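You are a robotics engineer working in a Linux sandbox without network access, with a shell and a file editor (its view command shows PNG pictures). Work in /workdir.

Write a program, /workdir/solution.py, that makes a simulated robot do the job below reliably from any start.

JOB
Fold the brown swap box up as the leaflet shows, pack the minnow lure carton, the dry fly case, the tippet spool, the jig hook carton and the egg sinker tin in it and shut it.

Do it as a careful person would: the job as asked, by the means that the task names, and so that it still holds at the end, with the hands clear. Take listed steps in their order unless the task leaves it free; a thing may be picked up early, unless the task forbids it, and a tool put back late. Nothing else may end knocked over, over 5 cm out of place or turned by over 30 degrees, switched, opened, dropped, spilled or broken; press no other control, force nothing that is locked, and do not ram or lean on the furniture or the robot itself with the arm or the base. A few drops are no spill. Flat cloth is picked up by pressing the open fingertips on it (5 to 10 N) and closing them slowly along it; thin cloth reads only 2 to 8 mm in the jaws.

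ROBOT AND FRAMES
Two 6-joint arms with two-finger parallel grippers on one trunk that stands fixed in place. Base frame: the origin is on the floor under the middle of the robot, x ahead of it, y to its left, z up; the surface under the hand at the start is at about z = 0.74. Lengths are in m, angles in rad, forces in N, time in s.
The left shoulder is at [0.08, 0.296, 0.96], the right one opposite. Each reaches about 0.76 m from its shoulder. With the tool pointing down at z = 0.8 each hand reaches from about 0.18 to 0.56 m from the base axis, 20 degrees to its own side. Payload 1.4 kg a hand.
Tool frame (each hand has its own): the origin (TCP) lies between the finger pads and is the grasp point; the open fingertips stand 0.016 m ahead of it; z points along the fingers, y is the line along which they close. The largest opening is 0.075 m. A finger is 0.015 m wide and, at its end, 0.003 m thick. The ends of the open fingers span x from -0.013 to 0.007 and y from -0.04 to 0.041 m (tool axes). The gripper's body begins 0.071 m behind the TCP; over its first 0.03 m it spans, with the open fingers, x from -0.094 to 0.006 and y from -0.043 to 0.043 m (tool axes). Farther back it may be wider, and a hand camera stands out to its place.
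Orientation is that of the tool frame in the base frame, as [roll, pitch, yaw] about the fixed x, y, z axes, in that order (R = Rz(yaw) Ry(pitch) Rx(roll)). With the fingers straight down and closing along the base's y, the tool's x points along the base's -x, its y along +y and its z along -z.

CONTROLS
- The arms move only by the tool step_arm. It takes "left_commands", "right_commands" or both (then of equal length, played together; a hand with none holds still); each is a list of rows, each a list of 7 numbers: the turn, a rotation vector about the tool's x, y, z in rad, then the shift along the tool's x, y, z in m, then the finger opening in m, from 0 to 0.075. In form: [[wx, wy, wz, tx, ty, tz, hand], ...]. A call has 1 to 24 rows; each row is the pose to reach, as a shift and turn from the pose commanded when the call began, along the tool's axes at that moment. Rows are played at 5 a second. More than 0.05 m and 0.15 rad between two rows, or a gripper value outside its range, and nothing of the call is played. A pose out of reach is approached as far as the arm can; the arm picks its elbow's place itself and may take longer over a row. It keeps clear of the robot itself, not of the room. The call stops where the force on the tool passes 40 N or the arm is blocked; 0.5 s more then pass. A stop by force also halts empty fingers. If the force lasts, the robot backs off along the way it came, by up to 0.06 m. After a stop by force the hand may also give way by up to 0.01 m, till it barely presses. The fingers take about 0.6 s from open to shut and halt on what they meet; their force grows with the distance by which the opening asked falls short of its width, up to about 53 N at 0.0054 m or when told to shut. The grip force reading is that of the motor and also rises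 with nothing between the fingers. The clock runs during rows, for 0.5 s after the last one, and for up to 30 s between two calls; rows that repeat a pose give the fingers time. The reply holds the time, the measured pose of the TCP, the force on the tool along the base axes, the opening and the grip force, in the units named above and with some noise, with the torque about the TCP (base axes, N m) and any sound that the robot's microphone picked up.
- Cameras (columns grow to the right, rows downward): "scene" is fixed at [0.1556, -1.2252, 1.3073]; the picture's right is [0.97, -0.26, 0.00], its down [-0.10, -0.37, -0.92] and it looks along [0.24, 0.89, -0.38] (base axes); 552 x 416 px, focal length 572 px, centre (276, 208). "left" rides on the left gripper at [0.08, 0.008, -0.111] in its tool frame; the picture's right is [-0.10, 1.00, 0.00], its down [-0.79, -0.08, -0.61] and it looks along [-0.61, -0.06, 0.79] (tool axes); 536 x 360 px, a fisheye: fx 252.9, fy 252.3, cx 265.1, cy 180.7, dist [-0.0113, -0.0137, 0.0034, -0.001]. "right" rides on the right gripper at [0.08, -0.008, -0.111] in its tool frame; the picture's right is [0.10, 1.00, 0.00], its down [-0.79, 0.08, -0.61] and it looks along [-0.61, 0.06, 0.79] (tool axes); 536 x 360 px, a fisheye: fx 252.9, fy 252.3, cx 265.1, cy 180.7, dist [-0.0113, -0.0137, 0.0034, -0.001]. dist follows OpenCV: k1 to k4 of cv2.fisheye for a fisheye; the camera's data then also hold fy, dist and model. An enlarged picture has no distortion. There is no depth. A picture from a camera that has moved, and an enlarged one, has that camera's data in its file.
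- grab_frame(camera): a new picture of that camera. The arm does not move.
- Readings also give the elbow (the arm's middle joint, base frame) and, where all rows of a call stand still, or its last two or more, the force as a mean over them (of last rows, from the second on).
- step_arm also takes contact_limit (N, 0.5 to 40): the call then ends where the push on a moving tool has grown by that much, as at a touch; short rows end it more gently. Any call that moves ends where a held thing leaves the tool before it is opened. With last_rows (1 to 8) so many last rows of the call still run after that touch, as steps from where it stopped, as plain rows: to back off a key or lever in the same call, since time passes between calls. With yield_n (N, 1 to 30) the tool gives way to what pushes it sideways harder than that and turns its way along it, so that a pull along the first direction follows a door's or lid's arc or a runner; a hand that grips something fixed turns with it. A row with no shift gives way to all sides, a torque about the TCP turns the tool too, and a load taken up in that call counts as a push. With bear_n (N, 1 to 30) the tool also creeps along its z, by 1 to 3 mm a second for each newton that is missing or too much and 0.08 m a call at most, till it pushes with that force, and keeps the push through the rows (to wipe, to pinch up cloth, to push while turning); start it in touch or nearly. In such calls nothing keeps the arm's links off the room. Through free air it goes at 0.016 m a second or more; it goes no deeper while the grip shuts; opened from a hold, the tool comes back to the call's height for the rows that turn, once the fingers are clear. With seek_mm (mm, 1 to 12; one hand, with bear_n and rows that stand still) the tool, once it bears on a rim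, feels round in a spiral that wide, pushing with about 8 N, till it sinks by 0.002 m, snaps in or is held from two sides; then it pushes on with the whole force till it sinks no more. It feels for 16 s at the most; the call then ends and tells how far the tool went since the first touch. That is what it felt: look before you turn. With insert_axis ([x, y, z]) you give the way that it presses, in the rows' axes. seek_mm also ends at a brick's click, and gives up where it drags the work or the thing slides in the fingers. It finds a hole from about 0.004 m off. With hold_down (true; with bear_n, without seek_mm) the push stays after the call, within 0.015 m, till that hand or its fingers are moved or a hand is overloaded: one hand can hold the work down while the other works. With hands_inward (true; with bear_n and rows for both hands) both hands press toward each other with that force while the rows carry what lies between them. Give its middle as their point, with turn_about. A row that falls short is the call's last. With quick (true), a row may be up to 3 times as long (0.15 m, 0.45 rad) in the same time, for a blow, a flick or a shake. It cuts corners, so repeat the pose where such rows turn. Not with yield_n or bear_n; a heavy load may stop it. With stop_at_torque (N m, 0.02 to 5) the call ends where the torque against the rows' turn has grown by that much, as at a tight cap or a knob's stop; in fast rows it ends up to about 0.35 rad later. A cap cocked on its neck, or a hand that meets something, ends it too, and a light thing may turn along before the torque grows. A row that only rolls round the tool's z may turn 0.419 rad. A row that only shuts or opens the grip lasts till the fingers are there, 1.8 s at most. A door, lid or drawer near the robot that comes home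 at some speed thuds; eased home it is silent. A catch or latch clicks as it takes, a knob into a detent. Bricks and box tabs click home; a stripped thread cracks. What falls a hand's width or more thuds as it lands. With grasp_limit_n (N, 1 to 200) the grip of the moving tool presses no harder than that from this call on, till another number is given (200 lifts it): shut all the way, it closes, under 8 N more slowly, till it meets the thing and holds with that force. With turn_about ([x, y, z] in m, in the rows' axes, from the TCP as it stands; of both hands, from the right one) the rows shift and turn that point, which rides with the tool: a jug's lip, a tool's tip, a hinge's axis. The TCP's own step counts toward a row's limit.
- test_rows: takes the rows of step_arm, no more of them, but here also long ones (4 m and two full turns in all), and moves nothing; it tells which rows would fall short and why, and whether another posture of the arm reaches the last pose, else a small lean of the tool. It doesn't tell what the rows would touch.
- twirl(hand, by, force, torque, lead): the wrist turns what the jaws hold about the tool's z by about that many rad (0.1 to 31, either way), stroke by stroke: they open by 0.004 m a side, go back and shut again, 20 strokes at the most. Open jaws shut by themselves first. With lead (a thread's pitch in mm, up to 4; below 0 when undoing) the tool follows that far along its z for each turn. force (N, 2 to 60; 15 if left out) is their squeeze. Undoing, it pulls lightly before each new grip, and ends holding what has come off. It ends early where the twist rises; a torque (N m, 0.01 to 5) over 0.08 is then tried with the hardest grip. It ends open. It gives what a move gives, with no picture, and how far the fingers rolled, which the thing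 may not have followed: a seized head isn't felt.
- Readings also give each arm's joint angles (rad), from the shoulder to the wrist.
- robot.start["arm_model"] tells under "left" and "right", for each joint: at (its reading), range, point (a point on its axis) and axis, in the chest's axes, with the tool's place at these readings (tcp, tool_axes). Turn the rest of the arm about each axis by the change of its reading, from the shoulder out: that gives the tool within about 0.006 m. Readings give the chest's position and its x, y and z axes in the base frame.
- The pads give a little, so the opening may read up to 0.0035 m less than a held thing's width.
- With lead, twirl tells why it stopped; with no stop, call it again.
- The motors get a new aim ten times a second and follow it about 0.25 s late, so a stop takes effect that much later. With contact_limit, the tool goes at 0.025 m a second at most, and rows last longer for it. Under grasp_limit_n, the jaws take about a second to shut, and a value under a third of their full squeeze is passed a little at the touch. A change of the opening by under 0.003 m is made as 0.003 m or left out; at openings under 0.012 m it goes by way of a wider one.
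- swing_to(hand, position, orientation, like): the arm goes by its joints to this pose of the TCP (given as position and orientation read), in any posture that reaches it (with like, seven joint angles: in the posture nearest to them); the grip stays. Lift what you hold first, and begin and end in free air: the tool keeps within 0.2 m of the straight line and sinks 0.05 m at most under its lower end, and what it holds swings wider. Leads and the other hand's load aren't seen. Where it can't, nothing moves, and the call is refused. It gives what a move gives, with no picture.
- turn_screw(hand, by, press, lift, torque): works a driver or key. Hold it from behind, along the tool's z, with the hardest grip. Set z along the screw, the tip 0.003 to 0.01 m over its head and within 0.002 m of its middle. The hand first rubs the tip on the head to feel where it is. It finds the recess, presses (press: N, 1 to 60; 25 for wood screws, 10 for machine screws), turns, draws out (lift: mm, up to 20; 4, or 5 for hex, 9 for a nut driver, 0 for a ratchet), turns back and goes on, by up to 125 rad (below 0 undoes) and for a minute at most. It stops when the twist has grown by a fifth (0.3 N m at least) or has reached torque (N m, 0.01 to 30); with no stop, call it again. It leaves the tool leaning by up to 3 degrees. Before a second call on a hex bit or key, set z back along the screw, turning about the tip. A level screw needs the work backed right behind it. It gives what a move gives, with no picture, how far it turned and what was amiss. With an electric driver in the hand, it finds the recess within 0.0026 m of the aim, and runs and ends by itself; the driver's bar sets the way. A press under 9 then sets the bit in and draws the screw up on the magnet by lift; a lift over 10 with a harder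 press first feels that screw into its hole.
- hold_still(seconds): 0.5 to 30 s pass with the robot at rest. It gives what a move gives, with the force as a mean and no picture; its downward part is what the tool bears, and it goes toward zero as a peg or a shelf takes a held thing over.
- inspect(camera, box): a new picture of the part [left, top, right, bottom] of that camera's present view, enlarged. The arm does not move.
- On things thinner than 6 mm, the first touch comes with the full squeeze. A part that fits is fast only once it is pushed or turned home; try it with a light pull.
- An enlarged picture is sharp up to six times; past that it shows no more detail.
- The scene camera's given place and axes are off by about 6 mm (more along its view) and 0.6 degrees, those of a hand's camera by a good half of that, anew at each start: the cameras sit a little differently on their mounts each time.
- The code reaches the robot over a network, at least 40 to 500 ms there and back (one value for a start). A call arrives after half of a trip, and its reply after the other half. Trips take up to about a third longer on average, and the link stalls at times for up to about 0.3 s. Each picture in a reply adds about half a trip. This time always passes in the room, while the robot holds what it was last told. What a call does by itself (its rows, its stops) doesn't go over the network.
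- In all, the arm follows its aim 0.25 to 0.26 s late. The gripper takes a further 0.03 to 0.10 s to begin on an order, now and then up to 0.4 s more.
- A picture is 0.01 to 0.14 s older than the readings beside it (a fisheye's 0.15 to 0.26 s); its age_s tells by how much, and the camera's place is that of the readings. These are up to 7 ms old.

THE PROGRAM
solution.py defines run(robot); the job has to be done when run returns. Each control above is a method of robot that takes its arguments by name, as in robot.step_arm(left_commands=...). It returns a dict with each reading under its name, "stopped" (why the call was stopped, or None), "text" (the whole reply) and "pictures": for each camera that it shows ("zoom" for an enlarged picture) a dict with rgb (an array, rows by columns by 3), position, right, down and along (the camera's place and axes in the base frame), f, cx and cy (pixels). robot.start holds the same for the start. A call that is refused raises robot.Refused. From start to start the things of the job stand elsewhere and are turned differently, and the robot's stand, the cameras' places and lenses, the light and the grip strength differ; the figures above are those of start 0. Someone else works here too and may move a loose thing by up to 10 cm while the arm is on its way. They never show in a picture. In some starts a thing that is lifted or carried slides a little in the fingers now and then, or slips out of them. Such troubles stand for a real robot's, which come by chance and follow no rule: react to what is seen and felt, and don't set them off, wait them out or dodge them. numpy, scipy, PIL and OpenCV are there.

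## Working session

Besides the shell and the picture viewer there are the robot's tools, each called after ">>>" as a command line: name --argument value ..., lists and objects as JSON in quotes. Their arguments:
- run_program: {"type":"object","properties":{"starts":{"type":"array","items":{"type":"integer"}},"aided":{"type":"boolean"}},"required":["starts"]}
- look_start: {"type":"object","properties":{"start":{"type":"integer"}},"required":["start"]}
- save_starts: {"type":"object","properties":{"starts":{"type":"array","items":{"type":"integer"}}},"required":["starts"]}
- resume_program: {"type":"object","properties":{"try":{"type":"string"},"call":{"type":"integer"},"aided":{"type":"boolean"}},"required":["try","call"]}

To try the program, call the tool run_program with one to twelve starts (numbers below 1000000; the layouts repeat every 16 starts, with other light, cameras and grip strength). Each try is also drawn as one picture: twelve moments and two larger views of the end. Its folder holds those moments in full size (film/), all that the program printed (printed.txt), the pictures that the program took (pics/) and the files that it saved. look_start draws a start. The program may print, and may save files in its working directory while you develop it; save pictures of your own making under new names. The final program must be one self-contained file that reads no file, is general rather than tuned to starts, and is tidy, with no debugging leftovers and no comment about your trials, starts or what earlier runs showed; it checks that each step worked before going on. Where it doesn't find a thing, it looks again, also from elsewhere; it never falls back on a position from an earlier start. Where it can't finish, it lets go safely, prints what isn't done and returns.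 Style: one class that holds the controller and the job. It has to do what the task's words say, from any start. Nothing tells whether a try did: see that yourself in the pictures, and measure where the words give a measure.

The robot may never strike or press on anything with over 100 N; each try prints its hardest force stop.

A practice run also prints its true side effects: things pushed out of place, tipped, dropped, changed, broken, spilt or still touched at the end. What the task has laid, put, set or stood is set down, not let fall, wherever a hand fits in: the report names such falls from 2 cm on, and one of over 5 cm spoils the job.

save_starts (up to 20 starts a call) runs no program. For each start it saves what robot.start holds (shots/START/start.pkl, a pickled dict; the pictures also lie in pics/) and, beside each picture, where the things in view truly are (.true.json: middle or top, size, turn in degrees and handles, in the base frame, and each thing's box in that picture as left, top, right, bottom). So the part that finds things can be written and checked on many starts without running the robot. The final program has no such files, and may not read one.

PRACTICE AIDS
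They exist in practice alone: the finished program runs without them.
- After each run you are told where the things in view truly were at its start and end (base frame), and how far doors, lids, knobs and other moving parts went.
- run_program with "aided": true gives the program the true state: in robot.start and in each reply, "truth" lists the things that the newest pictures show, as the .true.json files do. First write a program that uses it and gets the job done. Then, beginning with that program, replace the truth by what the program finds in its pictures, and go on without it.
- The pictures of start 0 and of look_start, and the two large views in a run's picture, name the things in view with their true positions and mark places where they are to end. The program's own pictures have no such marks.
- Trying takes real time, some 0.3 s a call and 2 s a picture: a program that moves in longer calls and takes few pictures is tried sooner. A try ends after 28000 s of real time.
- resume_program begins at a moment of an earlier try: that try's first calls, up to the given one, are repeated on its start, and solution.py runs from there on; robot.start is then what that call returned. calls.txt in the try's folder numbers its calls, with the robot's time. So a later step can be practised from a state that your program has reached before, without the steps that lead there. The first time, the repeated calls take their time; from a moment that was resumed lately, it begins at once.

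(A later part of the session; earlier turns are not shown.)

```bash
cd /workdir && cat src/a_geo.py && cat mk.py && cat ed.py
```

```text
"""Fold a flat mailer blank into a box, pack five goods into it and shut it."""
import itertools
import math
from types import SimpleNamespace

import cv2
import numpy as np
from scipy import ndimage
from scipy.sparse.csgraph import dijkstra
from scipy.spatial import cKDTree
from scipy.spatial.transform import Rotation

HANDS = ("left", "right")
OTHER = {"left": "right", "right": "left"}
JOINTS = [0, 1, 3, 4, 5, 6]
TABLE = 0.74
CARD = 0.003
TIP = 0.016
OPEN = 0.075
ELBOW = 0.46
LEAD = 0.245
CARRY = 0.068
YAWS = (0, -10, 10, -20, 20, -30, 30)
GENTLE = 8
AJAR = 68
DOWN = np.diag([-1.0, 1.0, -1.0])
UP = np.array([0.0, 0.0, 1.0])
STIFFNESS = np.array([80.0, 80.0, 80.0, 10.0, 10.0, 10.0])


def vec(*v):
    return np.array(v, float)


PARK = {"left": vec(0.3, 0.4, 0.98), "right": vec(0.3, -0.45, 0.98)}
PLATFORM = np.array([[-0.3, -0.425, 0.79], [0.165, 0.425, 0.862]])
EASEL = vec(0.84, 0, -0.54)
FINGER_BALLS = 14
AGREEING = 0.58


def unit(v):
    return v / (np.linalg.norm(v, axis=-1, keepdims=True) + 1e-12)


def rot(v):
    return cv2.Rodrigues(np.asarray(v, float))[0]


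def unrot(R):
    return Rotation.from_matrix(R).as_rotvec()


def rx(deg):
    return rot((math.radians(deg), 0, 0))


def ry(deg):
    return rot((0, math.radians(deg), 0))


def rz(deg):
    return rot((0, 0, math.radians(deg)))


def sin(deg):
    return math.sin(math.radians(deg))


def cos(deg):
    return math.cos(math.radians(deg))


def pose(p=None, R=None, gap=None, force=(0, 0, 0), finger=0, at=(0, 0, 0)):
    """A place for the middle between the fingertips, or for one of them, and the force to push with there."""
    return SimpleNamespace(p=p, R=R, gap=gap, force=np.asarray(force, float), finger=finger, at=np.asarray(at, float))


def axes(z, y):
    """Tool axes with the fingers along z, closing as nearly along y as they can."""
    z = unit(np.asarray(z, float))
    y = unit(y - z * (z @ y))
    return np.c_[np.cross(y, z), y, z]


def lean(heading, tilt, roll=0):
    """Tool axes: fingers down, rolled about the vertical, then tipped so that they point toward a heading."""
    return rz(heading) @ ry(-tilt) @ rz(roll - heading) @ DOWN


def squared(M):
    """The rotation nearest to a matrix of rounded axes."""
    u, _, vt = np.linalg.svd(np.asarray(M, float))
    return u @ vt


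def project(pic, Q):
    """Pixels of points that are given in the camera's own axes."""
    f, fy = pic["f"], pic.get("fy", pic["f"])
    if pic.get("model") == "fisheye":
        r = np.hypot(Q[..., 0], Q[..., 1]) + 1e-12
        th = np.arctan2(r, Q[..., 2])
        k, t2 = pic["dist"], np.minimum(th, 1.5) ** 2
        s = th * (1 + t2 * (k[0] + t2 * (k[1] + t2 * (k[2] + t2 * k[3])))) / r
    else:
        s = 1 / np.maximum(Q[..., 2], 1e-4)
    return np.stack([pic["cx"] + f * Q[..., 0] * s, pic["cy"] + fy * Q[..., 1] * s], -1)


def sample(image, uv):
    """Bilinear values of a float image at an n x m x 2 array of pixels."""
    uv = uv.astype(np.float32)
    return cv2.remap(image, uv[..., 0], uv[..., 1], cv2.INTER_LINEAR, borderMode=cv2.BORDER_REPLICATE)


def blank_panels():
    """The blank lying flat, in the box frame: +y is the front wall, -y the lid, N and F the near and far side."""
    panels = {}

    def add(name, parent, pivot, axis, outline):
        panels[name] = SimpleNamespace(parent=parent, pivot=vec(*pivot, 1.5) / 1000, axis=vec(*axis),
                                       outline=np.array(outline, float) / 1000)

    def both(*half):
        return list(half) + [(-x, y) for x, y in half[::-1]]

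    add("base", None, (0, 0), (1, 0, 0), both((101.5, -81.5), (101.5, -79), (101.5, 78), (101.5, 81.5)))
    add("front", "base", (0, 81.5), (1, 0, 0), both((101.5, 81.5), (102.5, 88), (102.5, 124.3), (98.7, 124.3)))
    add("top", "front", (0, 124.3), (1, 0, 0), both((98.7, 124.3), (98.7, 131.2)))
    add("inner", "top", (0, 131.2), (1, 0, 0),
        both((98.7, 131.2), (95.8, 173), (73, 173), (71, 176), (41, 176), (39, 173)))
    add("back", "base", (0, -81.5), (-1, 0, 0), both((97.3, -125), (101.5, -125), (101.5, -81.5)))
    add("lid", "back", (0, -125), (-1, 0, 0),
        both((91.8, -278.5), (97.3, -278.5), (97.3, -270), (97.3, -130), (97.3, -125)))
    add("flap", "lid", (0, -278.5), (-1, 0, 0), both((80.7, -311.6), (91.8, -278.5)))
    for s, k in ((1, "F"), (-1, "N")):
        def own(*points):
            return [(s * x, y) for x, y in points][::s]

        add("side" + k, "base", (s * 101.5, 0), (0, -s, 0),
            own((101.5, -79), (104.8, -79), (142.6, -79), (144.5, -79), (144.5, 78), (142.6, 78), (104.8, 78),
                (101.5, 78)))
        add("fear" + k, "side" + k, (s * 124, 78), (1, 0, 0),
            own((104.8, 78), (142.6, 78), (142.6, 114.7), (132.5, 134.7), (104.8, 134.7)))
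        add("bear" + k, "side" + k, (s * 124, -79), (-1, 0, 0),
            own((104.8, -128.3), (132.5, -128.3), (142.6, -108.3), (142.6, -79), (104.8, -79)))
        add("wing" + k, "lid", (s * 97.3, -200), (0, -s, 0),
            own((97.3, -270), (132, -257), (132, -168.5), (125, -154.5), (117.3, -143.5), (108.7, -134.2),
                (97.3, -130)))
    return panels


PANELS = blank_panels()
NAMES = list(PANELS)


def panel_frames(angles):
    """Turn and shift of each panel from flat to folded, for crease angles (rad) in the order of NAMES."""
    frames = {"base": (np.eye(3), np.zeros(3))}
    for name, angle in zip(NAMES[1:], angles[1:]):
        panel = PANELS[name]
        R, t = frames[panel.parent]
        r = rot(panel.axis * angle)
        frames[name] = (R @ r, t + R @ (panel.pivot - r @ panel.pivot))
    return frames


def rim_samples():
    """Points along every panel's outline, with the outward direction, the panel, and the crease there (0: cut edge)."""
    edges = {tuple(np.r_[a, b].round(4)): i for i, panel in enumerate(PANELS.values())
             for a, b in zip(panel.outline, np.roll(panel.outline, -1, 0))}
    rows = []
    for (x0, y0, x1, y1), i in edges.items():
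        length, twin = math.hypot(x1 - x0, y1 - y0), edges.get((x1, y1, x0, y0))
        if length > 0.008:
            for t in np.linspace(0.003, length - 0.003, max(2, int(length / 0.005))) / length:
                rows.append(([x0 + (x1 - x0) * t, y0 + (y1 - y0) * t, CARD / 2], [(y1 - y0) / length, (x0 - x1) / length, 0],
                             i, 0 if twin is None else max(i, twin)))
    return SimpleNamespace(**dict(zip(("point", "outward", "panel", "crease"), map(np.array, zip(*rows)))))


def panel_map():
    """The number of the panel at each half millimetre of the flat blank."""
    labels = np.full((800, 1400), -1, np.int16)
    for i, panel in enumerate(PANELS.values()):
        cv2.fillPoly(labels, [np.round(panel.outline[:, ::-1] * 2000 + (700, 400)).astype(np.int32)], i)
    return labels


def ancestry():
    """Which creases move which panel."""
    table = np.zeros((len(NAMES), len(NAMES)))
    for i, name in enumerate(NAMES[1:], 1):
        table[i] = table[NAMES.index(PANELS[name].parent)]
        table[i, i] = 1
    return table


def face_samples():
    """Points all over the flat blank, and their panels."""
    rows, columns = np.mgrid[:800:24, :1400:24].reshape(2, -1)
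    panel = np.r_[PANEL_MAP[rows, columns], RIM.panel[::2]]
    point = np.r_[np.c_[rows / 2000 - 0.2, columns / 2000 - 0.35, np.full(len(rows), CARD / 2)], RIM.point[::2]]
    return SimpleNamespace(point=point[panel >= 0], panel=panel[panel >= 0])


RIM, PANEL_MAP, ANCESTRY = rim_samples(), panel_map(), ancestry()
FACES = face_samples()


def cast(turns, shifts, eye, targets):
    """How far along the rays to some targets (1 at the target) each panel is met first; infinite where it isn't."""
    start = np.einsum("pji,pj->pi", turns, eye - shifts)[:, None]
    way = (targets - eye) @ turns
    first = np.full(way.shape[:2], np.inf)
    for level in (0.0002, CARD / 2, CARD - 0.0002):
        t = (level - start[..., 2]) / np.where(np.abs(way[..., 2]) < 1e-9, 1e-9, way[..., 2])
        cell = np.clip((start[..., :2] + t[..., None] * way[..., :2]) * 2000 + (400.5, 700.5), 0, (799, 1399)).astype(int)
        met = (PANEL_MAP[cell[..., 0], cell[..., 1]] == np.arange(len(turns))[:, None]) & (t > 0)
        first = np.where(met, np.minimum(first, t), first)
    return first


def good(width, length, height, hue, hue_spread, saturation, slot, pale_side=False):
    """A thing to pack: its size (round if as long as wide), colour and place in the box; points and normals of its outline,
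    and points on its label and to either side of that."""
    turn = np.linspace(0, 2 * np.pi, 40, endpoint=False) + np.pi / 40
    normals = rim = np.c_[np.cos(turn), np.sin(turn), 0 * turn]
    label = np.r_[0.25 * rim[::4], 0.85 * rim[::4], 0.85 * rim[2::4]]
    if width != length:
        rim = normals / np.abs(normals).max(1, keepdims=True)
        normals = np.trunc(rim)
        label = np.array([(x, y, 0) for x in (0, -0.75, 0.75) for y in np.linspace(-0.8, 0.8, 10)])
    half = vec(width / 2, length / 2, 0)
    return SimpleNamespace(width=width, length=length, height=height, round=width == length, hue=hue, hue_spread=hue_spread,
                           saturation=saturation, pale_side=pale_side, slot=vec(*slot), rim=rim * half, normals=normals,
                           label=label * half + height * UP)


GOODS = {"minnow lure carton": good(0.03, 0.09, 0.024, 21, 8, 0.6, (0.063, 0.004)),
         "dry fly case": good(0.044, 0.066, 0.018, 110, 30, 0.25, (0.01, 0.022)),
         "tippet spool": good(0.05, 0.05, 0.018, 186, 21, 0.22, (-0.053, -0.034), pale_side=True),
         "jig hook carton": good(0.038, 0.046, 0.018, 265, 30, 0.22, (-0.053, 0.027)),
         "egg sinker tin": good(0.042, 0.042, 0.02, 357, 14, 0.35, (0.01, -0.042))}


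def outside(thing, place, points):
    """How far points lie outside the outline of a thing that stands at a place (x, y, yaw), seen from above."""
    offset = np.abs((points[..., :2] - place[:2]) @ rz(place[2])[:2, :2])
    if thing.round:
        return np.linalg.norm(offset, axis=-1) - thing.width / 2
    return (offset - (thing.width / 2, thing.length / 2)).max(-1)


def likeness(rgb, thing):
    """How much each pixel looks like a thing's colour, and like its label or glare on it; and its saturation,
    which counts below zero for another hue."""
    hue, saturation, value = np.moveaxis(cv2.cvtColor(cv2.GaussianBlur(rgb, (0, 0), 0.8) / 255, cv2.COLOR_RGB2HSV), 2, 0)
    astray = np.abs((hue - thing.hue + 180) % 360 - 180) - thing.hue_spread
    colour = np.clip(0.5 - 2 * astray / thing.hue_spread, 0, 1) * np.clip(value / 0.06 - 1.2, 0, 1)
    colour *= np.clip((saturation - thing.saturation) / 0.15 + 0.5, 0, 1)
    white = np.clip((0.24 - saturation) / 0.14, 0, 1) * np.clip((value / np.percentile(value, 90) - 0.65) / 0.25, 0, 1)
    return np.stack([colour, white, saturation * np.clip((20 - astray) / 8, -1, 1)], 2).astype(np.float32)


def finger_parts(gap):
    """Convex pieces of the gripper in the tool frame, as corner points."""
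    cuts = [(0.016, -0.006, 0.0025), (-0.012, -0.03, 0.0074), (-0.033, -0.05, 0.016), (-0.052, -0.08, 0.024),
            (-0.068, -0.094, 0.024)]
    parts = [np.array([[x, s * (gap / 2 + y), z] for z, x0, t in pair for x in (x0, 0.006) for y in (0, t)])
             for s in (1, -1) for pair in zip(cuts, cuts[1:])]
    return parts + [np.array([[x, y, z] for x in (-0.094, 0.008) for y in (-0.043, 0.043) for z in (-0.064, -0.1)])]


def fingertip(depth):
    """Corners of the end of the shut fingers, from the middle of their tips back to a depth, in tool axes."""
    thick = 0.003 + 0.17 * depth
    return np.array([[x, s * y, z] for x, y, z in ((.006, .003, 0), (-.006, .003, 0), (.006, thick, -depth),
                                                   (-.006 - .8 * depth, thick, -depth)) for s in (1, -1)])


def jaws(gap):
    """Points around the open fingers, from the middle between their tips, in tool axes."""
    return np.array([[x, s * (gap / 2 + y), -depth] for depth, thick in ((0, .0025), (.01, .0043), (.02, .006), (.03, .008), (.042, .013))
                     for x in np.linspace(-.006 - .85 * depth, .006, 4) for y in (0, thick) for s in (1, -1)])


def finger_outline(gap):
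    """Points, tangents and outward directions of the open fingers' silhouette as the hand camera sees it."""
    rows = []
    for s in (1, -1):
        for z in (13, 10, 6, 2, -2, -6, -10, -16, -22, -28, -34, -40):
            slope = 0.178 if z > -12 else 0.418
            rows.append(([6, s * (gap * 500 + 7.4 - slope * (z + 12)), z], [0, -s * slope, 1], [0, s, 0]))
        for z, inset in ((14, .49), (10, .45), (6, .38), (2, .34), (-3, .51), (-8, .74), (-14, 1.08), (-20, 1.56)):
            x = np.interp(z, [-33, -13, 16], [-50, -30, -6])
            rows.append(([x, s * (gap * 500 + inset), z], [0.85, 0, 1], [0, -s, 0]))
        rows += [([5, s * (gap * 500 + 1), 15.75], [0, 1, 0], [0, 0, 1])] * 3
    return [np.array(part, float) / 1000 for part in zip(*rows)]


def arm_balls(arm, q, gap):
    """Centres and radii of balls that cover the gripper, the wrist and the forearm."""
    p, R, points, joints = forward(arm, q)
    half = gap / 2
    hand = [(x, s * (half + y), z, r) for s in (1, -1) for x, y, z, r in (
        (0, .002, .012, .006), (-.008, .003, -.004, .013), (-.002, .007, -.03, .011), (-.028, .007, -.03, .016),
        (-.008, .011, -.052, .016), (-.04, .011, -.052, .016), (-.07, .011, -.058, .016))]
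    hand += [(x, y, -.083, .023) for x in (-.075, -.044, -.01) for y in (-.028, 0, .028)]
    hand += [(-.044, 0, z, .036) for z in (-.125, -.16, -.195)] + [(.01, 0, -.125, .02), (.05, 0, -.13, .02), (.09, 0, -.125, .03)]
    hand = np.array(hand)
    points[2] += 0.057 * (points[3] - points[2]) - 0.231 * np.cross(joints[2], points[3] - points[2])
    links = [*np.linspace(*points[2:4], 7), (points[3] + points[4]) / 2, *points[4:]]
    links.append(points[4] + 0.032 * np.sign((points[4] - points[3]) @ joints[4]) * joints[4])
    return np.r_[p + hand[:, :3] @ R.T, links], np.r_[hand[:, 3], [0.042] * len(links)]


def shoulder_balls(arm):
    """Centres and radii of balls that cover an arm's foot and upper arm."""
    points = forward(arm, arm.q)[2]
    return np.r_[np.linspace(points[0] * (1, 1, 0) + PLATFORM[1, 2] * UP, points[1], 3), np.linspace(*points[1:3], 6)], np.full(9, 0.058)


def camera_mount(hand):
    s = 1 if hand == "left" else -1
    z, x = vec(-0.6088, -0.0598 * s, 0.791), vec(-0.0976 * s, 0.9952, 0)
    return vec(0.081, 0.0083 * s, -0.1107), squared(np.c_[x, np.cross(z, x), z])


def forward(arm, q):
    """TCP, tool axes, and a point and the axis of each joint."""
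    R, t, points, axes = np.eye(3), np.zeros(3), np.empty((6, 3)), np.empty((6, 3))
    for i in range(6):
        points[i], axes[i] = R @ arm.points[i] + t, R @ arm.axes[i]
        R = R @ rot(arm.axes[i] * (q[i] - arm.at[i]))
        t = points[i] - R @ arm.points[i]
    return R @ arm.tcp + t, R @ arm.tool, points, axes


def rest_pose(arm):
    """Note where an arm's parts lie with all joints at zero."""
    tcp, arm.rest_tool, arm.rest_points, arm.rest_axes = forward(arm, np.zeros(6))
    arm.wrist = (vec(arm.rest_points[5, 0], arm.rest_points[4, 1], arm.rest_points[5, 2]) - tcp) @ arm.rest_tool


def inverse(arm, p, R):
    """Joint angles for a pose, and the room left to the joints' limits in rad (below 0: out of reach)."""
    side = np.sign(arm.rest_axes[0, 2])
    wrist = p + R @ arm.wrist - arm.rest_points[0]
    heading = math.atan2(wrist[1], wrist[0])
    M = rot((0, 0, -heading)) @ R @ arm.rest_tool.T
    yaw = math.acos(np.clip(M[1, 1], -1, 1))
    pitch, roll = math.atan2(side * M[0, 1], side * M[2, 1]) % (2 * math.pi), math.atan2(side * M[1, 0], -side * M[1, 2])
    shoulder, upper, fore, palm = np.diff(arm.rest_points[[0, 1, 2, 3, 5]], axis=0)[:, [0, 2]]
    out = math.hypot(wrist[0], wrist[1]) - shoulder[0] - palm[1] * math.sin(pitch)
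    rise = wrist[2] - shoulder[1] - palm[1] * math.cos(pitch)
    a, b = upper[1], math.hypot(*fore)
    fold = (out * out + rise * rise - a * a - b * b) / (2 * a * b)
    needed = math.acos(np.clip(fold, -1, 1)) - math.atan2(*fore)
    elbow = max(needed, ELBOW)
    bend = elbow + math.atan2(*fore)
    lift = math.atan2(out, rise) - math.atan2(b * math.sin(bend), a + b * math.cos(bend))
    q = vec(side * heading, lift, elbow, pitch - lift - elbow, yaw, roll)
    return q, min((q - arm.low).min(), (arm.high - q).min(), needed - ELBOW, 2 * (0.985 - fold))


def error_terms(arm, q, slack):
    """How the true joint angles depend on the unknown offsets, sag and backlash of an arm."""
    p, R, points, axes = forward(arm, q)
    masses = vec(1.1, 0.7, 0.45, 0.4, 0.65)
    centres = np.array([(points[1] + points[2]) / 2, (points[2] + points[3]) / 2, points[4], points[5],
                        p + R @ vec(-0.04, 0, -0.1)])
    load = vec(0, *(9.81 * np.cross(UP, axes[j]) @ (masses[j - 1:] @ (centres[j - 1:] - points[j]))
                    for j in range(1, 5)), 0)
    return np.c_[np.eye(6), np.diag(load)[:, 1:5], np.diag(np.tanh(load / 0.1))[:, 3:5], np.diag(slack)]


# Layout of the estimated state: the box's shift and turn, its creases, the scene camera, and for each arm
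# its joint errors, the shift of its foot and the turn and shift of its camera.
BOX, FOLDS, SCENE = slice(0, 6), slice(6, 21), slice(21, 27)
ARM = {hand: SimpleNamespace(joints=slice(i, i + 18), foot=slice(i + 18, i + 21), mount=slice(i + 21, i + 27))
       for hand, i in zip(HANDS, (27, 54))}
STATES = 81
import sys,base64,zlib,glob,pickle
# mk.py exp.py [ckfile]
src=''.join(open(f).read() for f in sorted(glob.glob('src/*.py')))
ck=''
if len(sys.argv)>2:
    raw=open(sys.argv[2],'rb').read(); ck=base64.b85encode(zlib.compress(raw)).decode(); print('resume at call',pickle.loads(raw)['n'])
open('solution.py','w').write(src+'\nCHECK = %r\n'%ck+open('dev/harness.py').read()+open('dev/common.py').read()+open(sys.argv[1]).read())
def sub(path, old, new):
    s = open(path).read(); assert s.count(old) == 1, (path, s.count(old), old[:60]); open(path, 'w').write(s.replace(old, new))
def between(path, a, b, new):
    s = open(path).read(); assert s.count(a) == 1, (path, s.count(a), a); i = s.index(a); j = s.index(b, i + 1) if b else len(s); open(path, 'w').write(s[:i] + new + s[j:])
A, B, C, D, E, F = ['src/' + n + '.py' for n in ('a_geo', 'b_core', 'c_fold', 'd_lid', 'e_pack', 'f_job')]
```

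```bash
cd /workdir && head -c 29000 src/b_core.py
```

```text
class Failed(Exception):
    """A step of the job could not be done."""


class BoxPacker:
    """Estimates the arms' errors and the state of the box from pictures, and does the job."""

    def __init__(self, robot):
        self.robot = robot
        self.arms = {}
        chest = vec(*robot.start["chest position"])
        for hand in HANDS:
            model = robot.start["arm_model"][hand]
            limits = np.array(model["range"])[JOINTS]
            self.arms[hand] = SimpleNamespace(
                at=np.array(model["at"])[JOINTS], low=limits[:, 0] + 0.04, high=limits[:, 1] - 0.04,
                points=np.array(model["point"])[JOINTS] + chest, axes=unit(np.array(model["axis"])[JOINTS]),
                tcp=np.array(model["tcp"]) + chest, tool=squared(np.array(model["tool_axes"]).T),
                drag=vec(0.004, 0.013, 0.009, 0.009, 0.010, 0.007), way=np.zeros(6), grip=OPEN, wrench=np.zeros(6), in_step=True)
        for arm in self.arms.values():
            arm.low[2] = ELBOW
            rest_pose(arm)
        self.take_readings(robot.start)
        for hand, arm in self.arms.items():
            arm.sent = arm.read
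            arm.q_sent = arm.q.copy()
            arm.q_aim = arm.q.copy()
        self.x = np.zeros(STATES)
        spread = np.zeros(STATES)
        spread[BOX] = 0.02, 0.02, 0.002, 1e-4, 1e-4, 0.05
        spread[FOLDS] = 1e-4
        spread[SCENE] = 0.012, 0.012, 0.012, 0.008, 0.008, 0.008
        for part in ARM.values():
            spread[part.joints] = np.radians([1, 1.8, 1.8, 1.8, 1.5, 1.5, .15, .2, .4, .4, .3, .3, .2, .1, .1, .1, .1, .1])
            spread[part.foot] = 0.002
            spread[part.mount] = 0.005, 0.005, 0.005, 0.0035, 0.0035, 0.0035
        self.P = np.diag(spread ** 2)
        self.x[2] = TABLE
        self.home = None
        self.scene = robot.start["pictures"]["scene"]
        self.clicked = False
        self.last_ranges = {}
        self.goods = {}
        self.calibrated = set()

    # ------------------------------------------------------------------ readings and frames

    def take_readings(self, reply):
        for hand, arm in self.arms.items():
            arm.read = (vec(*reply[hand + "_position"]), Rotation.from_euler("xyz", reply[hand + "_orientation"]).as_matrix())
            arm.q = np.array(reply[hand + "_joint angles"])[JOINTS]
            arm.gap = reply[hand + "_finger_gap"]
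            arm.force = vec(*reply[hand + "_ft_force"])

    def true_joints(self, hand, q, slack):
        return q + error_terms(self.arms[hand], q, slack) @ self.x[ARM[hand].joints]

    def slack(self, hand):
        arm = self.arms[hand]
        return np.tanh((arm.q_sent - arm.q) / 0.003)

    def tool(self, hand, q=None):
        """Where the middle between the fingertips truly is, and the tool's axes."""
        arm = self.arms[hand]
        p, R, _, _ = forward(arm, self.true_joints(hand, arm.q if q is None else q, self.slack(hand)))
        return p + self.x[ARM[hand].foot] + TIP * R[:, 2], R

    def finger(self, hand, finger):
        """Where the inner edge of one fingertip truly is."""
        p, R = self.tool(hand)
        return p + finger * self.arms[hand].gap / 2 * R[:, 1]

    def balls(self, hand):
        arm = self.arms[hand]
        return arm_balls(arm, self.true_joints(hand, arm.q, np.zeros(6)), arm.gap)

    def box_frame(self):
        return self.x[0:3].copy(), rot(self.x[3:6])

    def world(self, point, R=None):
        """A point, or a pose, of the box frame in the base frame."""
        origin, turn = self.box_frame()
        p = origin + np.asarray(point, float) @ turn.T
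        return p if R is None else (p, turn @ R)

    def local(self, point):
        origin, turn = self.box_frame()
        return (np.asarray(point, float) - origin) @ turn

    def angle(self, name):
        return math.degrees(self.x[FOLDS][NAMES.index(name)])

    def expect(self, name, degrees, spread):
        """Replace what is known about a crease."""
        i = FOLDS.start + NAMES.index(name)
        self.x[i] = math.radians(degrees)
        self.P[i, :] = self.P[:, i] = 0
        self.P[i, i] = math.radians(spread) ** 2

    def relax(self, degrees, *names):
        """Allow for creases having given."""
        k = [FOLDS.start + NAMES.index(name) for name in names]
        self.P[k, k] += math.radians(degrees) ** 2

    def loosen(self, shift, degrees):
        """Allow for the box having slid."""
        self.P[[0, 1, 5], [0, 1, 5]] += vec(shift, shift, math.radians(degrees)) ** 2

    # ------------------------------------------------------------------ motion

    def solve(self, hand, tip, R):
        """The joint readings at which the fingertips truly are at a pose, and the room left to their limits."""
        arm = self.arms[hand]
        q, room = inverse(arm, tip - TIP * R[:, 2] - self.x[ARM[hand].foot], R)
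        q = 2 * q - self.true_joints(hand, q, np.zeros(6))
        return np.clip(q, arm.low, arm.high), min(room + 0.04, (q - arm.low).min(), (arm.high - q).min())

    def aimed(self, hand):
        """Where the middle between the fingertips was last sent, and the tool's axes."""
        arm = self.arms[hand]
        p, R, _, _ = forward(arm, self.true_joints(hand, arm.q_aim, np.zeros(6)))
        return p + self.x[ARM[hand].foot] + TIP * R[:, 2], R

    def line(self, hand, poses, step=None):
        """Rows (joint angles, opening, wrench and its joint torques) along straight lines through poses, or one for each."""
        arm = self.arms[hand]
        grip, wrench = arm.grip, arm.wrench
        p0, R0 = self.aimed(hand)
        rows = []
        for target in poses:
            R, gap = R0 if target.R is None else target.R, grip if target.gap is None else target.gap
            lever = R @ (target.at + vec(0, target.finger * gap / 2, 0))
            p = p0 if target.p is None else target.p - lever
            push = np.r_[target.force, np.cross(lever, target.force)]
            turn = unrot(R0.T @ R)
            n = 1 if step is None else max(1, math.ceil(max(
                np.linalg.norm(p - p0) / step, np.linalg.norm(turn) / min(0.09, 12 * step),
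                np.linalg.norm((push - wrench)[:3]) / 4) - 0.01))
            for t in np.arange(1, n + 1) / n:
                tip, load = p0 + (p - p0) * t, wrench + (push - wrench) * t
                q, reach = self.solve(hand, tip, R0 @ rot(turn * t))
                if reach < (-0.02 if step is None else -0.3):
                    raise Failed("the %s hand does not reach %s" % (hand, np.round(p, 3)))
                tcp, _, points, joints = forward(arm, q)
                give = np.c_[np.cross(joints, tip - points), joints] @ load / STIFFNESS
                give *= LEAD / max(LEAD, np.linalg.norm(forward(arm, q + give)[0] - tcp))
                rows.append(SimpleNamespace(q=q, grip=grip + (gap - grip) * t, wrench=load, give=give,
                                            reach=min(reach, (q + give - arm.low).min(), (arm.high - q - give).min())))
            p0, R0, grip, wrench = p, R, gap, push
        return rows

    def play(self, plans, **options):
        """Run rows, leading each joint by its friction and by the torque asked of it. Tells whether they all ran."""
        leads = {}
        for hand, rows in plans.items():
            arm, leads[hand] = self.arms[hand], []
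            last = arm.q_aim if arm.wrench.any() else arm.q
            for row in rows:
                moving = np.abs(row.q - last) > 0.0015
                arm.way = np.where(moving, np.sign(row.q - last), arm.way)
                last = np.where(moving, row.q, last)
                lead = row.q + arm.way * (arm.drag - self.x[ARM[hand].joints][12:]) + row.give
                leads[hand].append((np.clip(lead, arm.low - 0.015, arm.high + 0.015), row.grip))
            arm.q_aim, arm.wrench = rows[-1].q, rows[-1].wrench
        return self.send(leads, **options)

    def send(self, plans, **options):
        """Send rows of commanded joint angles as they are."""
        poses = {hand: [(*self.arms[hand].sent, self.arms[hand].q_sent, self.arms[hand].grip)] for hand in plans}
        for i in range(max(map(len, plans.values()))):
            steps, parts = {}, 1
            for hand, rows in plans.items():
                (p0, R0, q0, _), (q, grip) = poses[hand][-1], rows[min(i, len(rows) - 1)]
                p, R = forward(self.arms[hand], q)[:2]
                parts = max(parts, math.ceil(max(np.linalg.norm(p - p0) / 0.045, np.linalg.norm(unrot(R0.T @ R)) / 0.13)))
                steps[hand] = q0, q, grip
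            for hand, (q0, q1, grip) in steps.items():
                poses[hand] += [(*forward(self.arms[hand], q)[:2], q, grip) for q in np.linspace(q0, q1, parts + 1)[1:]]
        poses = {hand: rows[1:] for hand, rows in poses.items()}
        count = max(map(len, poses.values()))
        for first in range(0, count, 24):
            commands = {}
            for hand, rows in poses.items():
                p0, R0 = self.arms[hand].sent
                commands[hand + "_commands"] = [
                    [*map(float, unrot(R0.T @ R)), *map(float, (p - p0) @ R0), float(np.clip(grip, 0, OPEN))]
                    for p, R, _, grip in rows[first:first + 24]]
            reply = self.robot.step_arm(**commands, **options)
            for hand, rows in poses.items():
                arm = self.arms[hand]
                p, R, arm.q_sent, arm.grip = rows[first:first + 24][-1]
                arm.sent = (p, R)
            if not self.heed(reply) or "out of reach" in reply["text"]:
                self.recover(plans, HANDS if reply["stopped"] else plans)
                return False
        return True

    def heed(self, reply):
        """Take in a reply. Tells whether its call ran without a stop."""
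        self.take_readings(reply)
        self.clicked |= "heard: click" in reply["text"]
        self.note(reply)
        return not reply["stopped"]

    def dwell(self, seconds):
        if not self.heed(self.robot.hold_still(seconds=seconds)):
            self.recover((), HANDS)

    def recover(self, moving, halted):
        """Go on from where halted arms stand; one that was only holding takes up its load again."""
        loads = {hand: self.arms[hand].wrench[:3] for hand in halted if hand not in moving and self.arms[hand].wrench.any()}
        for hand in halted:
            self.synchronise(hand)
        for hand, force in loads.items():
            self.move(hand, pose(force=0.93 * force))

    def synchronise(self, hand):
        """Make the robot's command known again by sending a hand to where it is, if the robot allows it there."""
        arm = self.arms[hand]
        p, R = arm.read
        try:
            arm.in_step = self.heed(self.robot.swing_to(
                hand=hand, position=p.tolist(), orientation=Rotation.from_matrix(R).as_euler("xyz").tolist(), like=np.insert(arm.q, 2, 0).tolist()))
        except self.robot.Refused:
            arm.in_step = False
        self.remark("sync", hand, arm.in_step)
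        arm.sent, arm.q_sent, arm.q_aim, arm.wrench = arm.read, arm.q.copy(), arm.q.copy(), np.zeros(6)

    def note(self, reply):
        pass

    def move(self, hand, *poses, step=0.025, **options):
        return self.play({hand: self.line(hand, poses, step)}, **options)

    def together(self, paths, **options):
        """Take both hands through poses in step, a row for each."""
        return self.play({hand: self.line(hand, poses) for hand, poses in paths.items()}, **options)

    def miss(self, hand):
        """How far the fingertips are from where they were sent."""
        return self.tool(hand)[0] - self.aimed(hand)[0]

    def settle(self, hand, within=0.001):
        """In free air, trim the command joint by joint till the hand is where it was sent."""
        arm = self.arms[hand]
        for attempt in range(5):
            lead = arm.q_sent - arm.q
            if attempt == 0:
                trailing = lead * arm.way > 0.3 * arm.drag
                arm.drag = np.where(trailing, 0.8 * arm.drag + 0.2 * np.minimum(np.abs(lead), 2 * arm.drag), arm.drag)
            if np.linalg.norm(self.miss(hand)) < within:
                break
            short = arm.q_aim - self.x[ARM[hand].joints][12:] * self.slack(hand) - arm.q
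            onward = short * lead > 0
            trim = np.where(onward, arm.q_sent + short, arm.q + short + np.sign(short) * 0.85 * arm.drag)
            off = np.abs(short) > 0.0012
            arm.way = np.where(off, np.sign(short), arm.way)
            trim = np.clip(trim, arm.q - 0.01 - 2 * arm.drag, arm.q + 0.01 + 2 * arm.drag)
            self.send({hand: [(np.where(off, trim, arm.q_sent), arm.grip)]})

    def reach(self, hand, *poses, step=0.025, within=0.001):
        ran = self.move(hand, *poses, step=step)
        self.settle(hand, within)
        return ran

    def follow(self, hand, poses, limit=18, guided=np.zeros(3), lost=np.inf):
        """Push through poses one by one, adding the force that the fingertips' lag shows to be missing,
        except in a direction in which the work guides them. Tells whether they kept within a distance."""
        arm, extra = self.arms[hand], np.zeros(3)
        for target in poses:
            force = target.force + extra
            force *= min(1, limit / (np.linalg.norm(force) + 1e-9))
            self.move(hand, pose(target.p, target.R, target.gap, force, target.finger, target.at), step=0.005)
            _, _, points, joints = forward(arm, arm.q)
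            J = np.cross(joints, self.tool(hand)[0] - points).T
            free = np.eye(3) - np.outer(guided, guided)
            give = free @ (J / STIFFNESS) @ J.T @ free + 5e-4 * np.eye(3)
            extra = free @ (force - target.force) - 0.7 * np.linalg.solve(give, free @ self.miss(hand))
            self.trace(hand, force)
            if np.linalg.norm(self.miss(hand)) > lost:
                return False
        return True

    def trace(self, hand, force):
        pass

    def spotted(self, *what):
        pass

    def probe(self, hand, tag):
        pass

    def remark(self, *words):
        pass

    def surroundings(self, hand, working=False):
        """A function that tells the room between an arm at some joint angles and all that it may not touch;
        at work, it may touch the box, and the table with its fingers."""
        arm, (others, sizes) = self.arms[hand], map(np.concatenate, zip(self.balls(OTHER[hand]), shoulder_balls(self.arms[OTHER[hand]])))
        card = None if working else cKDTree(self.card_points())
        error = self.true_joints(hand, arm.q, np.zeros(6)) - arm.q

        def room(q, gap, give=0):
            balls, radii = arm_balls(arm, q + error, gap)
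            asked = arm_balls(arm, q + give, gap)[0] if np.any(give) else balls
            height = balls[:, 2] - np.interp(balls[:, 1] - self.home[1], (0.18, 0.22), (TABLE, TABLE + 0.03))
            distances = [np.linalg.norm(b - np.clip(b, *PLATFORM), axis=1) for b in (balls, asked)]
            distances += [(self.home + (0.197, 0, 0) - balls) @ EASEL, (np.linalg.norm(balls[:, None] - others, axis=2) - sizes).min(1)]
            distances.append(np.linalg.norm(balls - np.minimum(balls, 0.97) * UP - arm.points[0] * (1, 1, 0), axis=1) - 0.04)
            distances.append(np.linalg.norm(balls[:, :2], axis=1) - 0.03)
            if working:
                height[:FINGER_BALLS] = np.inf
            else:
                distances.append(card.query(balls)[0] - CARD)
            return (np.min(distances + [height], 0) - radii).min()

        return room

    def best_fit(self, hand, paths, enough=0.0):
        """The reach and room that the first list of poses with enough of them has to spare, or the best; and that list."""
        room, best = self.surroundings(hand, working=True), (-np.inf, None)
        for poses in paths:
            try:
                rows = self.line(hand, poses)
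            except Failed:
                continue
            spare = min(min(row.reach / 4 - 0.012, room(row.q, row.grip, row.give) - 0.009) for row in rows)
            if spare > best[0]:
                best = spare, poses
            if spare > enough:
                break
        return best

    def first_fit(self, hand, paths, enough=0.0):
        spare, poses = self.best_fit(hand, paths, enough)
        if spare < -0.014:
            raise Failed("the %s hand has no room to work" % hand)
        self.remark("fit", hand, round(spare, 3))
        return poses

    def route(self, nodes, room, margin):
        """The shortest free way from the first to the second of some joint angles, by way of the others."""
        needs = [min(margin, room(q) - 0.003) for q in nodes]
        cost, checked = np.linalg.norm((np.array(nodes)[:, None] - nodes) * (1, 1, 1, 0.5, 0.5, 0.3), axis=2) + 0.05, set()

        def free(i, j):
            span = np.abs(nodes[i] - nodes[j]).max()
            return all(room(nodes[i] + (nodes[j] - nodes[i]) * t) >
                       min(margin, needs[i] + 0.04 * t * span, needs[j] + 0.04 * (1 - t) * span)
                       for t in np.linspace(0, 1, 3 + int(span / 0.04))[1:-1])

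        while True:
            lengths, onward = dijkstra(cost, indices=1, return_predecessors=True)
            if np.isinf(lengths[0]):
                return None
            legs = [(0, onward[0])]
            while legs[-1][1] != 1:
                legs.append((legs[-1][1], onward[legs[-1][1]]))
            blocked = [leg for leg in legs if leg not in checked and not free(*leg)]
            if not blocked:
                return [q for i, j in legs for q in [*np.linspace(nodes[i], nodes[j], 2 + int(np.abs(nodes[i] - nodes[j]).max() / 0.1))[1:], nodes[j]]]
            checked.update(legs)
            for i, j in blocked:
                cost[i, j] = cost[j, i] = np.inf

    def swing(self, hand, target, margin=0.02):
        """Go to a pose through free air, joint by joint, by way of other poses where something is in the way."""
        arm, room, goal = self.arms[hand], self.surroundings(hand), self.line(hand, [target])[0]
        ends, gap, random = [arm.q_aim, goal.q], max(goal.grip, arm.grip), np.random.default_rng(0)
        vias = [inverse(arm, p - back * R[:, 2] + rise * UP, R)[0] for p, R in (forward(arm, q)[:2] for q in ends)
                for back, rise in ((0.05, 0), (0.12, 0), (0.2, 0), (0, 0.06), (0, 0.15), (0.1, 0.1), (0.12, 0.2), (0.2, 0.12))]
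        vias.append(self.solve(hand, PARK[hand], DOWN)[0])
        for _ in range(4):
            vias = [q for q in np.clip(vias, arm.low, arm.high) if room(q, gap) > margin]
            way = self.route([arm.q_aim, goal.q] + vias, lambda q: room(q, gap), margin)
            if way and self.play({hand: [SimpleNamespace(q=q, grip=goal.grip if 2 * i >= len(way) else gap, wrench=np.zeros(6), give=0)
                                         for i, q in enumerate(way)]}):
                if arm.in_step and np.abs(arm.q_sent - arm.q)[[0, 4, 5]].max() < 0.03:
                    return
                self.synchronise(hand)
                self.move(hand, target)
                return
            if not arm.in_step:
                self.move(hand, pose(self.tool(hand)[0] + (0.02, 0, 0.02)))
            vias += [q + random.normal(0, spread, 6) for q in ends for spread in np.linspace(0.05, 0.35, 30)]
        raise Failed("the %s hand finds no free way to %s" % (hand, np.round(target.p, 3)))

    def approach(self, hand, paths, look=None):
        """Go to the start of the first fitting path and look from there, till things are where they were thought to be.
        Gives the path as it is then."""
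        def begins_here(path):
            return max(np.linalg.norm(path[0].p - start.p) / 0.12, np.linalg.norm(unrot(path[0].R.T @ start.R))) < 0.1 + 0.05 * attempt

        poses = self.first_fit(hand, paths())
        for attempt in range(5):
            start = poses[0]
            self.swing(hand, start)
            (look or self.look)(hand)
            options = list(paths())
            poses, (spare, close) = self.first_fit(hand, options), self.best_fit(hand, filter(begins_here, options))
            if spare > min(0, self.best_fit(hand, [poses])[0]) - 0.005:
                return close
        raise Failed("things do not keep still")

    # ------------------------------------------------------------------ pictures

    def shoot(self, hand):
        arm = self.arms[hand]
        self.send({hand: [(arm.q_sent, arm.grip)]})
        return self.view(hand, self.robot.grab_frame(camera=hand)["pictures"][hand])

    def zoom(self, point, half):
        """An enlarged scene picture of the room around a point."""
        pic = self.scene
        Q = (point - pic["position"]) @ np.c_[pic["right"], pic["down"], pic["along"]]
        middle, size = project(pic, Q), vec(1, 0.75) * half * pic["f"] / Q[2]
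        box = np.clip([middle - size, middle + size], 0, pic["rgb"].shape[1::-1]).astype(int).ravel().tolist()
        return self.view("scene", self.robot.inspect(camera="scene", box=box)["pictures"]["zoom"])

    def view(self, camera, pic):
        """A picture with all that is needed to place its camera."""
        view = SimpleNamespace(camera=camera, pic=pic, rgb=pic["rgb"].astype(np.float32), wobble=np.zeros(6))
        view.hidden = np.zeros(pic["rgb"].shape[:2], np.uint8)
        balls = [self.balls(hand) for hand in HANDS if hand != camera] + [shoulder_balls(arm) for arm in self.arms.values()]
        view.balls, view.radii = (np.concatenate(part) for part in zip(*balls))
        if camera in HANDS:
            arm = self.arms[camera]
            view.q, view.gap, view.terms = arm.q, arm.gap, error_terms(arm, arm.q, self.slack(camera))
            p, R = self.mount(camera)
            for part in finger_parts(arm.gap):
                dense = (part[:, None, None] + (part[None, :, None] - part[:, None, None]) * vec(0, .33, .66)[:, None]).reshape(-1, 3)
                cv2.fillConvexPoly(view.hidden, cv2.convexHull(project(pic, (dense - p) @ R).astype(np.int32)), 1)
            margin = 9 if self.P[ARM[camera].mount, ARM[camera].mount][4, 4] < 0.001 ** 2 else 25
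            view.hidden = cv2.dilate(view.hidden, np.ones((margin, margin), np.uint8))
            rows, columns = np.indices(view.hidden.shape)
            view.hidden[np.hypot(columns - pic["cx"], rows - pic["cy"]) > 250] = 1
        view.hidden[:3], view.hidden[-3:], view.hidden[:, :3], view.hidden[:, -3:] = 1, 1, 1, 1
        return view

    def mount(self, hand):
        p, R = camera_mount(hand)
        error = self.x[ARM[hand].mount]
        return p + error[3:], rot(error[:3]) @ R

    def camera(self, view):
        """Place and axes of a picture's camera, and how its turn and shift depend on the state and the wobble."""
        J = np.zeros((6, STATES + 6))
        if view.camera == "scene":
            pic = view.pic
            J[:, SCENE] = np.eye(6)
            axes = squared(np.c_[pic["right"], pic["down"], pic["along"]])
            return vec(*pic["position"]) + self.x[SCENE][3:], rot(self.x[SCENE][:3]) @ axes, J
        part = ARM[view.camera]
        p, R, points, axes = forward(self.arms[view.camera], view.q + view.terms @ self.x[part.joints])
        offset, turn = self.mount(view.camera)
        eye = p + R @ offset
        J[:, part.joints] = np.r_[axes.T, np.cross(axes, eye - points).T] @ view.terms
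        J[3:, part.foot] = np.eye(3)
        J[:, part.mount] = np.kron(np.eye(2), R)
        J[:, STATES:] = np.eye(6)
        return eye + self.x[part.foot] + view.wobble[3:], rot(view.wobble[:3]) @ R @ turn, J

    def unhidden(self, view, uv):
        height, width = view.hidden.shape
        return view.hidden[np.clip(uv[..., 1], 0, height - 1).astype(int), np.clip(uv[..., 0], 0, width - 1).astype(int)] == 0

    def normals(self, pic, Q, tangent, outward):
        """Pixels of edge points, the edges' outward normals there, and the pixels gained along them per metre."""
        uv = project(pic, Q)
        slopes = np.stack([(project(pic, Q + 1e-5 * e) - uv) / 1e-5 for e in np.eye(3)], -1)
        along = unit(np.einsum("nij,nj->ni", slopes, tangent))
        n = np.c_[along[:, 1], -along[:, 0]]
        gain = np.einsum("ni,nij->nj", n, slopes)
        side = np.where((gain * outward).sum(1) < 0, -1.0, 1.0)[:, None]
        return uv, n * side, gain * side

    def steepest(self, image, uv, n, reach, blur):
        """Where an image falls most steeply along normals, and how steeply."""
        d = np.arange(-math.ceil(reach) - 3, math.ceil(reach) + 3.01, 0.5)
        fall = -2 * ndimage.gaussian_filter1d(sample(image, uv[:, None] + n[:, None] * d[:, None]), 2 * blur, axis=1, order=1)
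        k = np.where(np.abs(d) <= reach + 0.25, fall, -1e9).argmax(1)
        a, b, c = (fall[np.arange(len(k)), k + i] for i in (-1, 0, 1))
        peak = (b >= a) & (b >= c)
        return d[k] + 0.25 * np.clip((a - c) / np.minimum(a - 2 * b + c, -1e-9), -1, 1), np.where(peak, b, 0)

    def fit(self, view, measure, schedule, place=None):
        """Update the state from one picture; measure(view, reach) gives Jacobian, residuals and their spread.
        The search may begin with the box at another place."""
        prior = np.r_[self.x, np.zeros(6)]
        if place is not None:
            self.x[[0, 1, 5]] = place
        information = np.zeros((STATES + 6,) * 2)
        information[:STATES, :STATES] = np.linalg.inv(self.P)
        information[STATES:, STATES:] = np.diag(1 / vec(.002, .002, .002, .0005, .0005, .0005) ** 2)
        for reach in schedule:
            J, r, spread = measure(view, reach)
            state, step = np.r_[self.x, view.wobble], np.zeros(STATES + 6)
            for _ in range(6):
                w = 1 / (spread ** 2 + (r - J @ step) ** 2 * (spread / max(0.5, reach / 4)) ** 2)
                H = information + J.T @ (J * w[:, None])
                step = np.linalg.solve(H, J.T @ (w * r) + information @ (prior - state))
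            self.x, view.wobble = (state + step)[:STATES], (state + step)[STATES:]
        self.P = np.linalg.inv(H)[:STATES, :STATES]
        return r - J @ step

    def finger_edges(self, view, reach):
        p, R = self.mount(view.camera)
        points, tangents, outward = finger_outline(view.gap)
        uv, n, gain = self.normals(view.pic, (points - p) @ R, tangents @ R, outward @ R)
        offset, strength = self.steepest(-view.rgb[..., 0], uv, n, reach, max(0.75, reach / 8))
        J = np.zeros((len(uv), STATES + 6))
        gain = gain @ R.T
        J[:, ARM[view.camera].mount] = np.c_[np.cross(gain, points - p), -gain]
        good = strength > 12 / max(1, reach / 6)
        return J[good], offset[good], np.full(good.sum(), 1.0)

    def placed_panels(self):
        """Turn and shift of every panel from the flat blank to the base frame."""
        origin, turn = self.box_frame()
        frames = panel_frames(self.x[FOLDS]).values()
        return np.array([turn @ R for R, _ in frames]), np.array([origin + turn @ t for _, t in frames])

    def card_points(self):
        turns, shifts = self.placed_panels()
        return np.einsum("nij,nj->ni", turns[FACES.panel], FACES.point) + shifts[FACES.panel]

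    def in_sight(self, view, eye, points):
        """Which points the arms and their platform don't hide."""
        way = points - eye
        crossings = (PLATFORM[:, None] - eye) / np.where(way == 0, 1e-9, way)
        enters, leaves = crossings.min(0).max(1), crossings.max(0).min(1)
        far = np.linalg.norm(way, axis=1)
        along = (way / far[:, None]) @ (view.balls - eye).T
        aside = ((view.balls - eye) ** 2).sum(1) - along ** 2
        covered = (aside < (view.radii + 0.004) ** 2) & (along > 0) & (along < far[:, None] + view.radii)
        return ~covered.any(1) & ((enters > leaves) | (leaves < 0) | (enters > 1))

    def edge_profiles(self, view, reach, panels=None):
        """For the edges of the faces that a camera sees: how much each place across them looks like that edge."""
        eye, axes, twist = self.camera(view)
        turns, shifts = self.placed_panels()
        bend = self.x[FOLDS][RIM.crease]
        pick = (RIM.crease == 0) | (np.abs(bend) > 0.7)
        if panels is not None:
            pick &= panels[RIM.panel]
        panel, cut, bend = RIM.panel[pick], RIM.crease[pick] == 0, bend[pick]
        middle = np.einsum("nij,nj->ni", turns[panel], RIM.point[pick]) + shifts[panel]
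        outward = np.einsum("nij,nj->ni", turns[panel], RIM.outward[pick])
        facing = (unit(eye - middle) * turns[panel, :, 2]).sum(1)
        normal = turns[panel, :, 2] * np.sign(facing)[:, None]
        mitre = -CARD / 2 * np.tan(bend / 2) * np.where(facing > 0, 1, -0.4)
        points = middle + CARD / 2 * normal + mitre[:, None] * outward
        uv, n, gain = self.normals(view.pic, (points - eye) @ axes, np.cross(outward, normal) @ axes, outward @ axes)
        keep = (np.abs(facing) > np.where(cu
```

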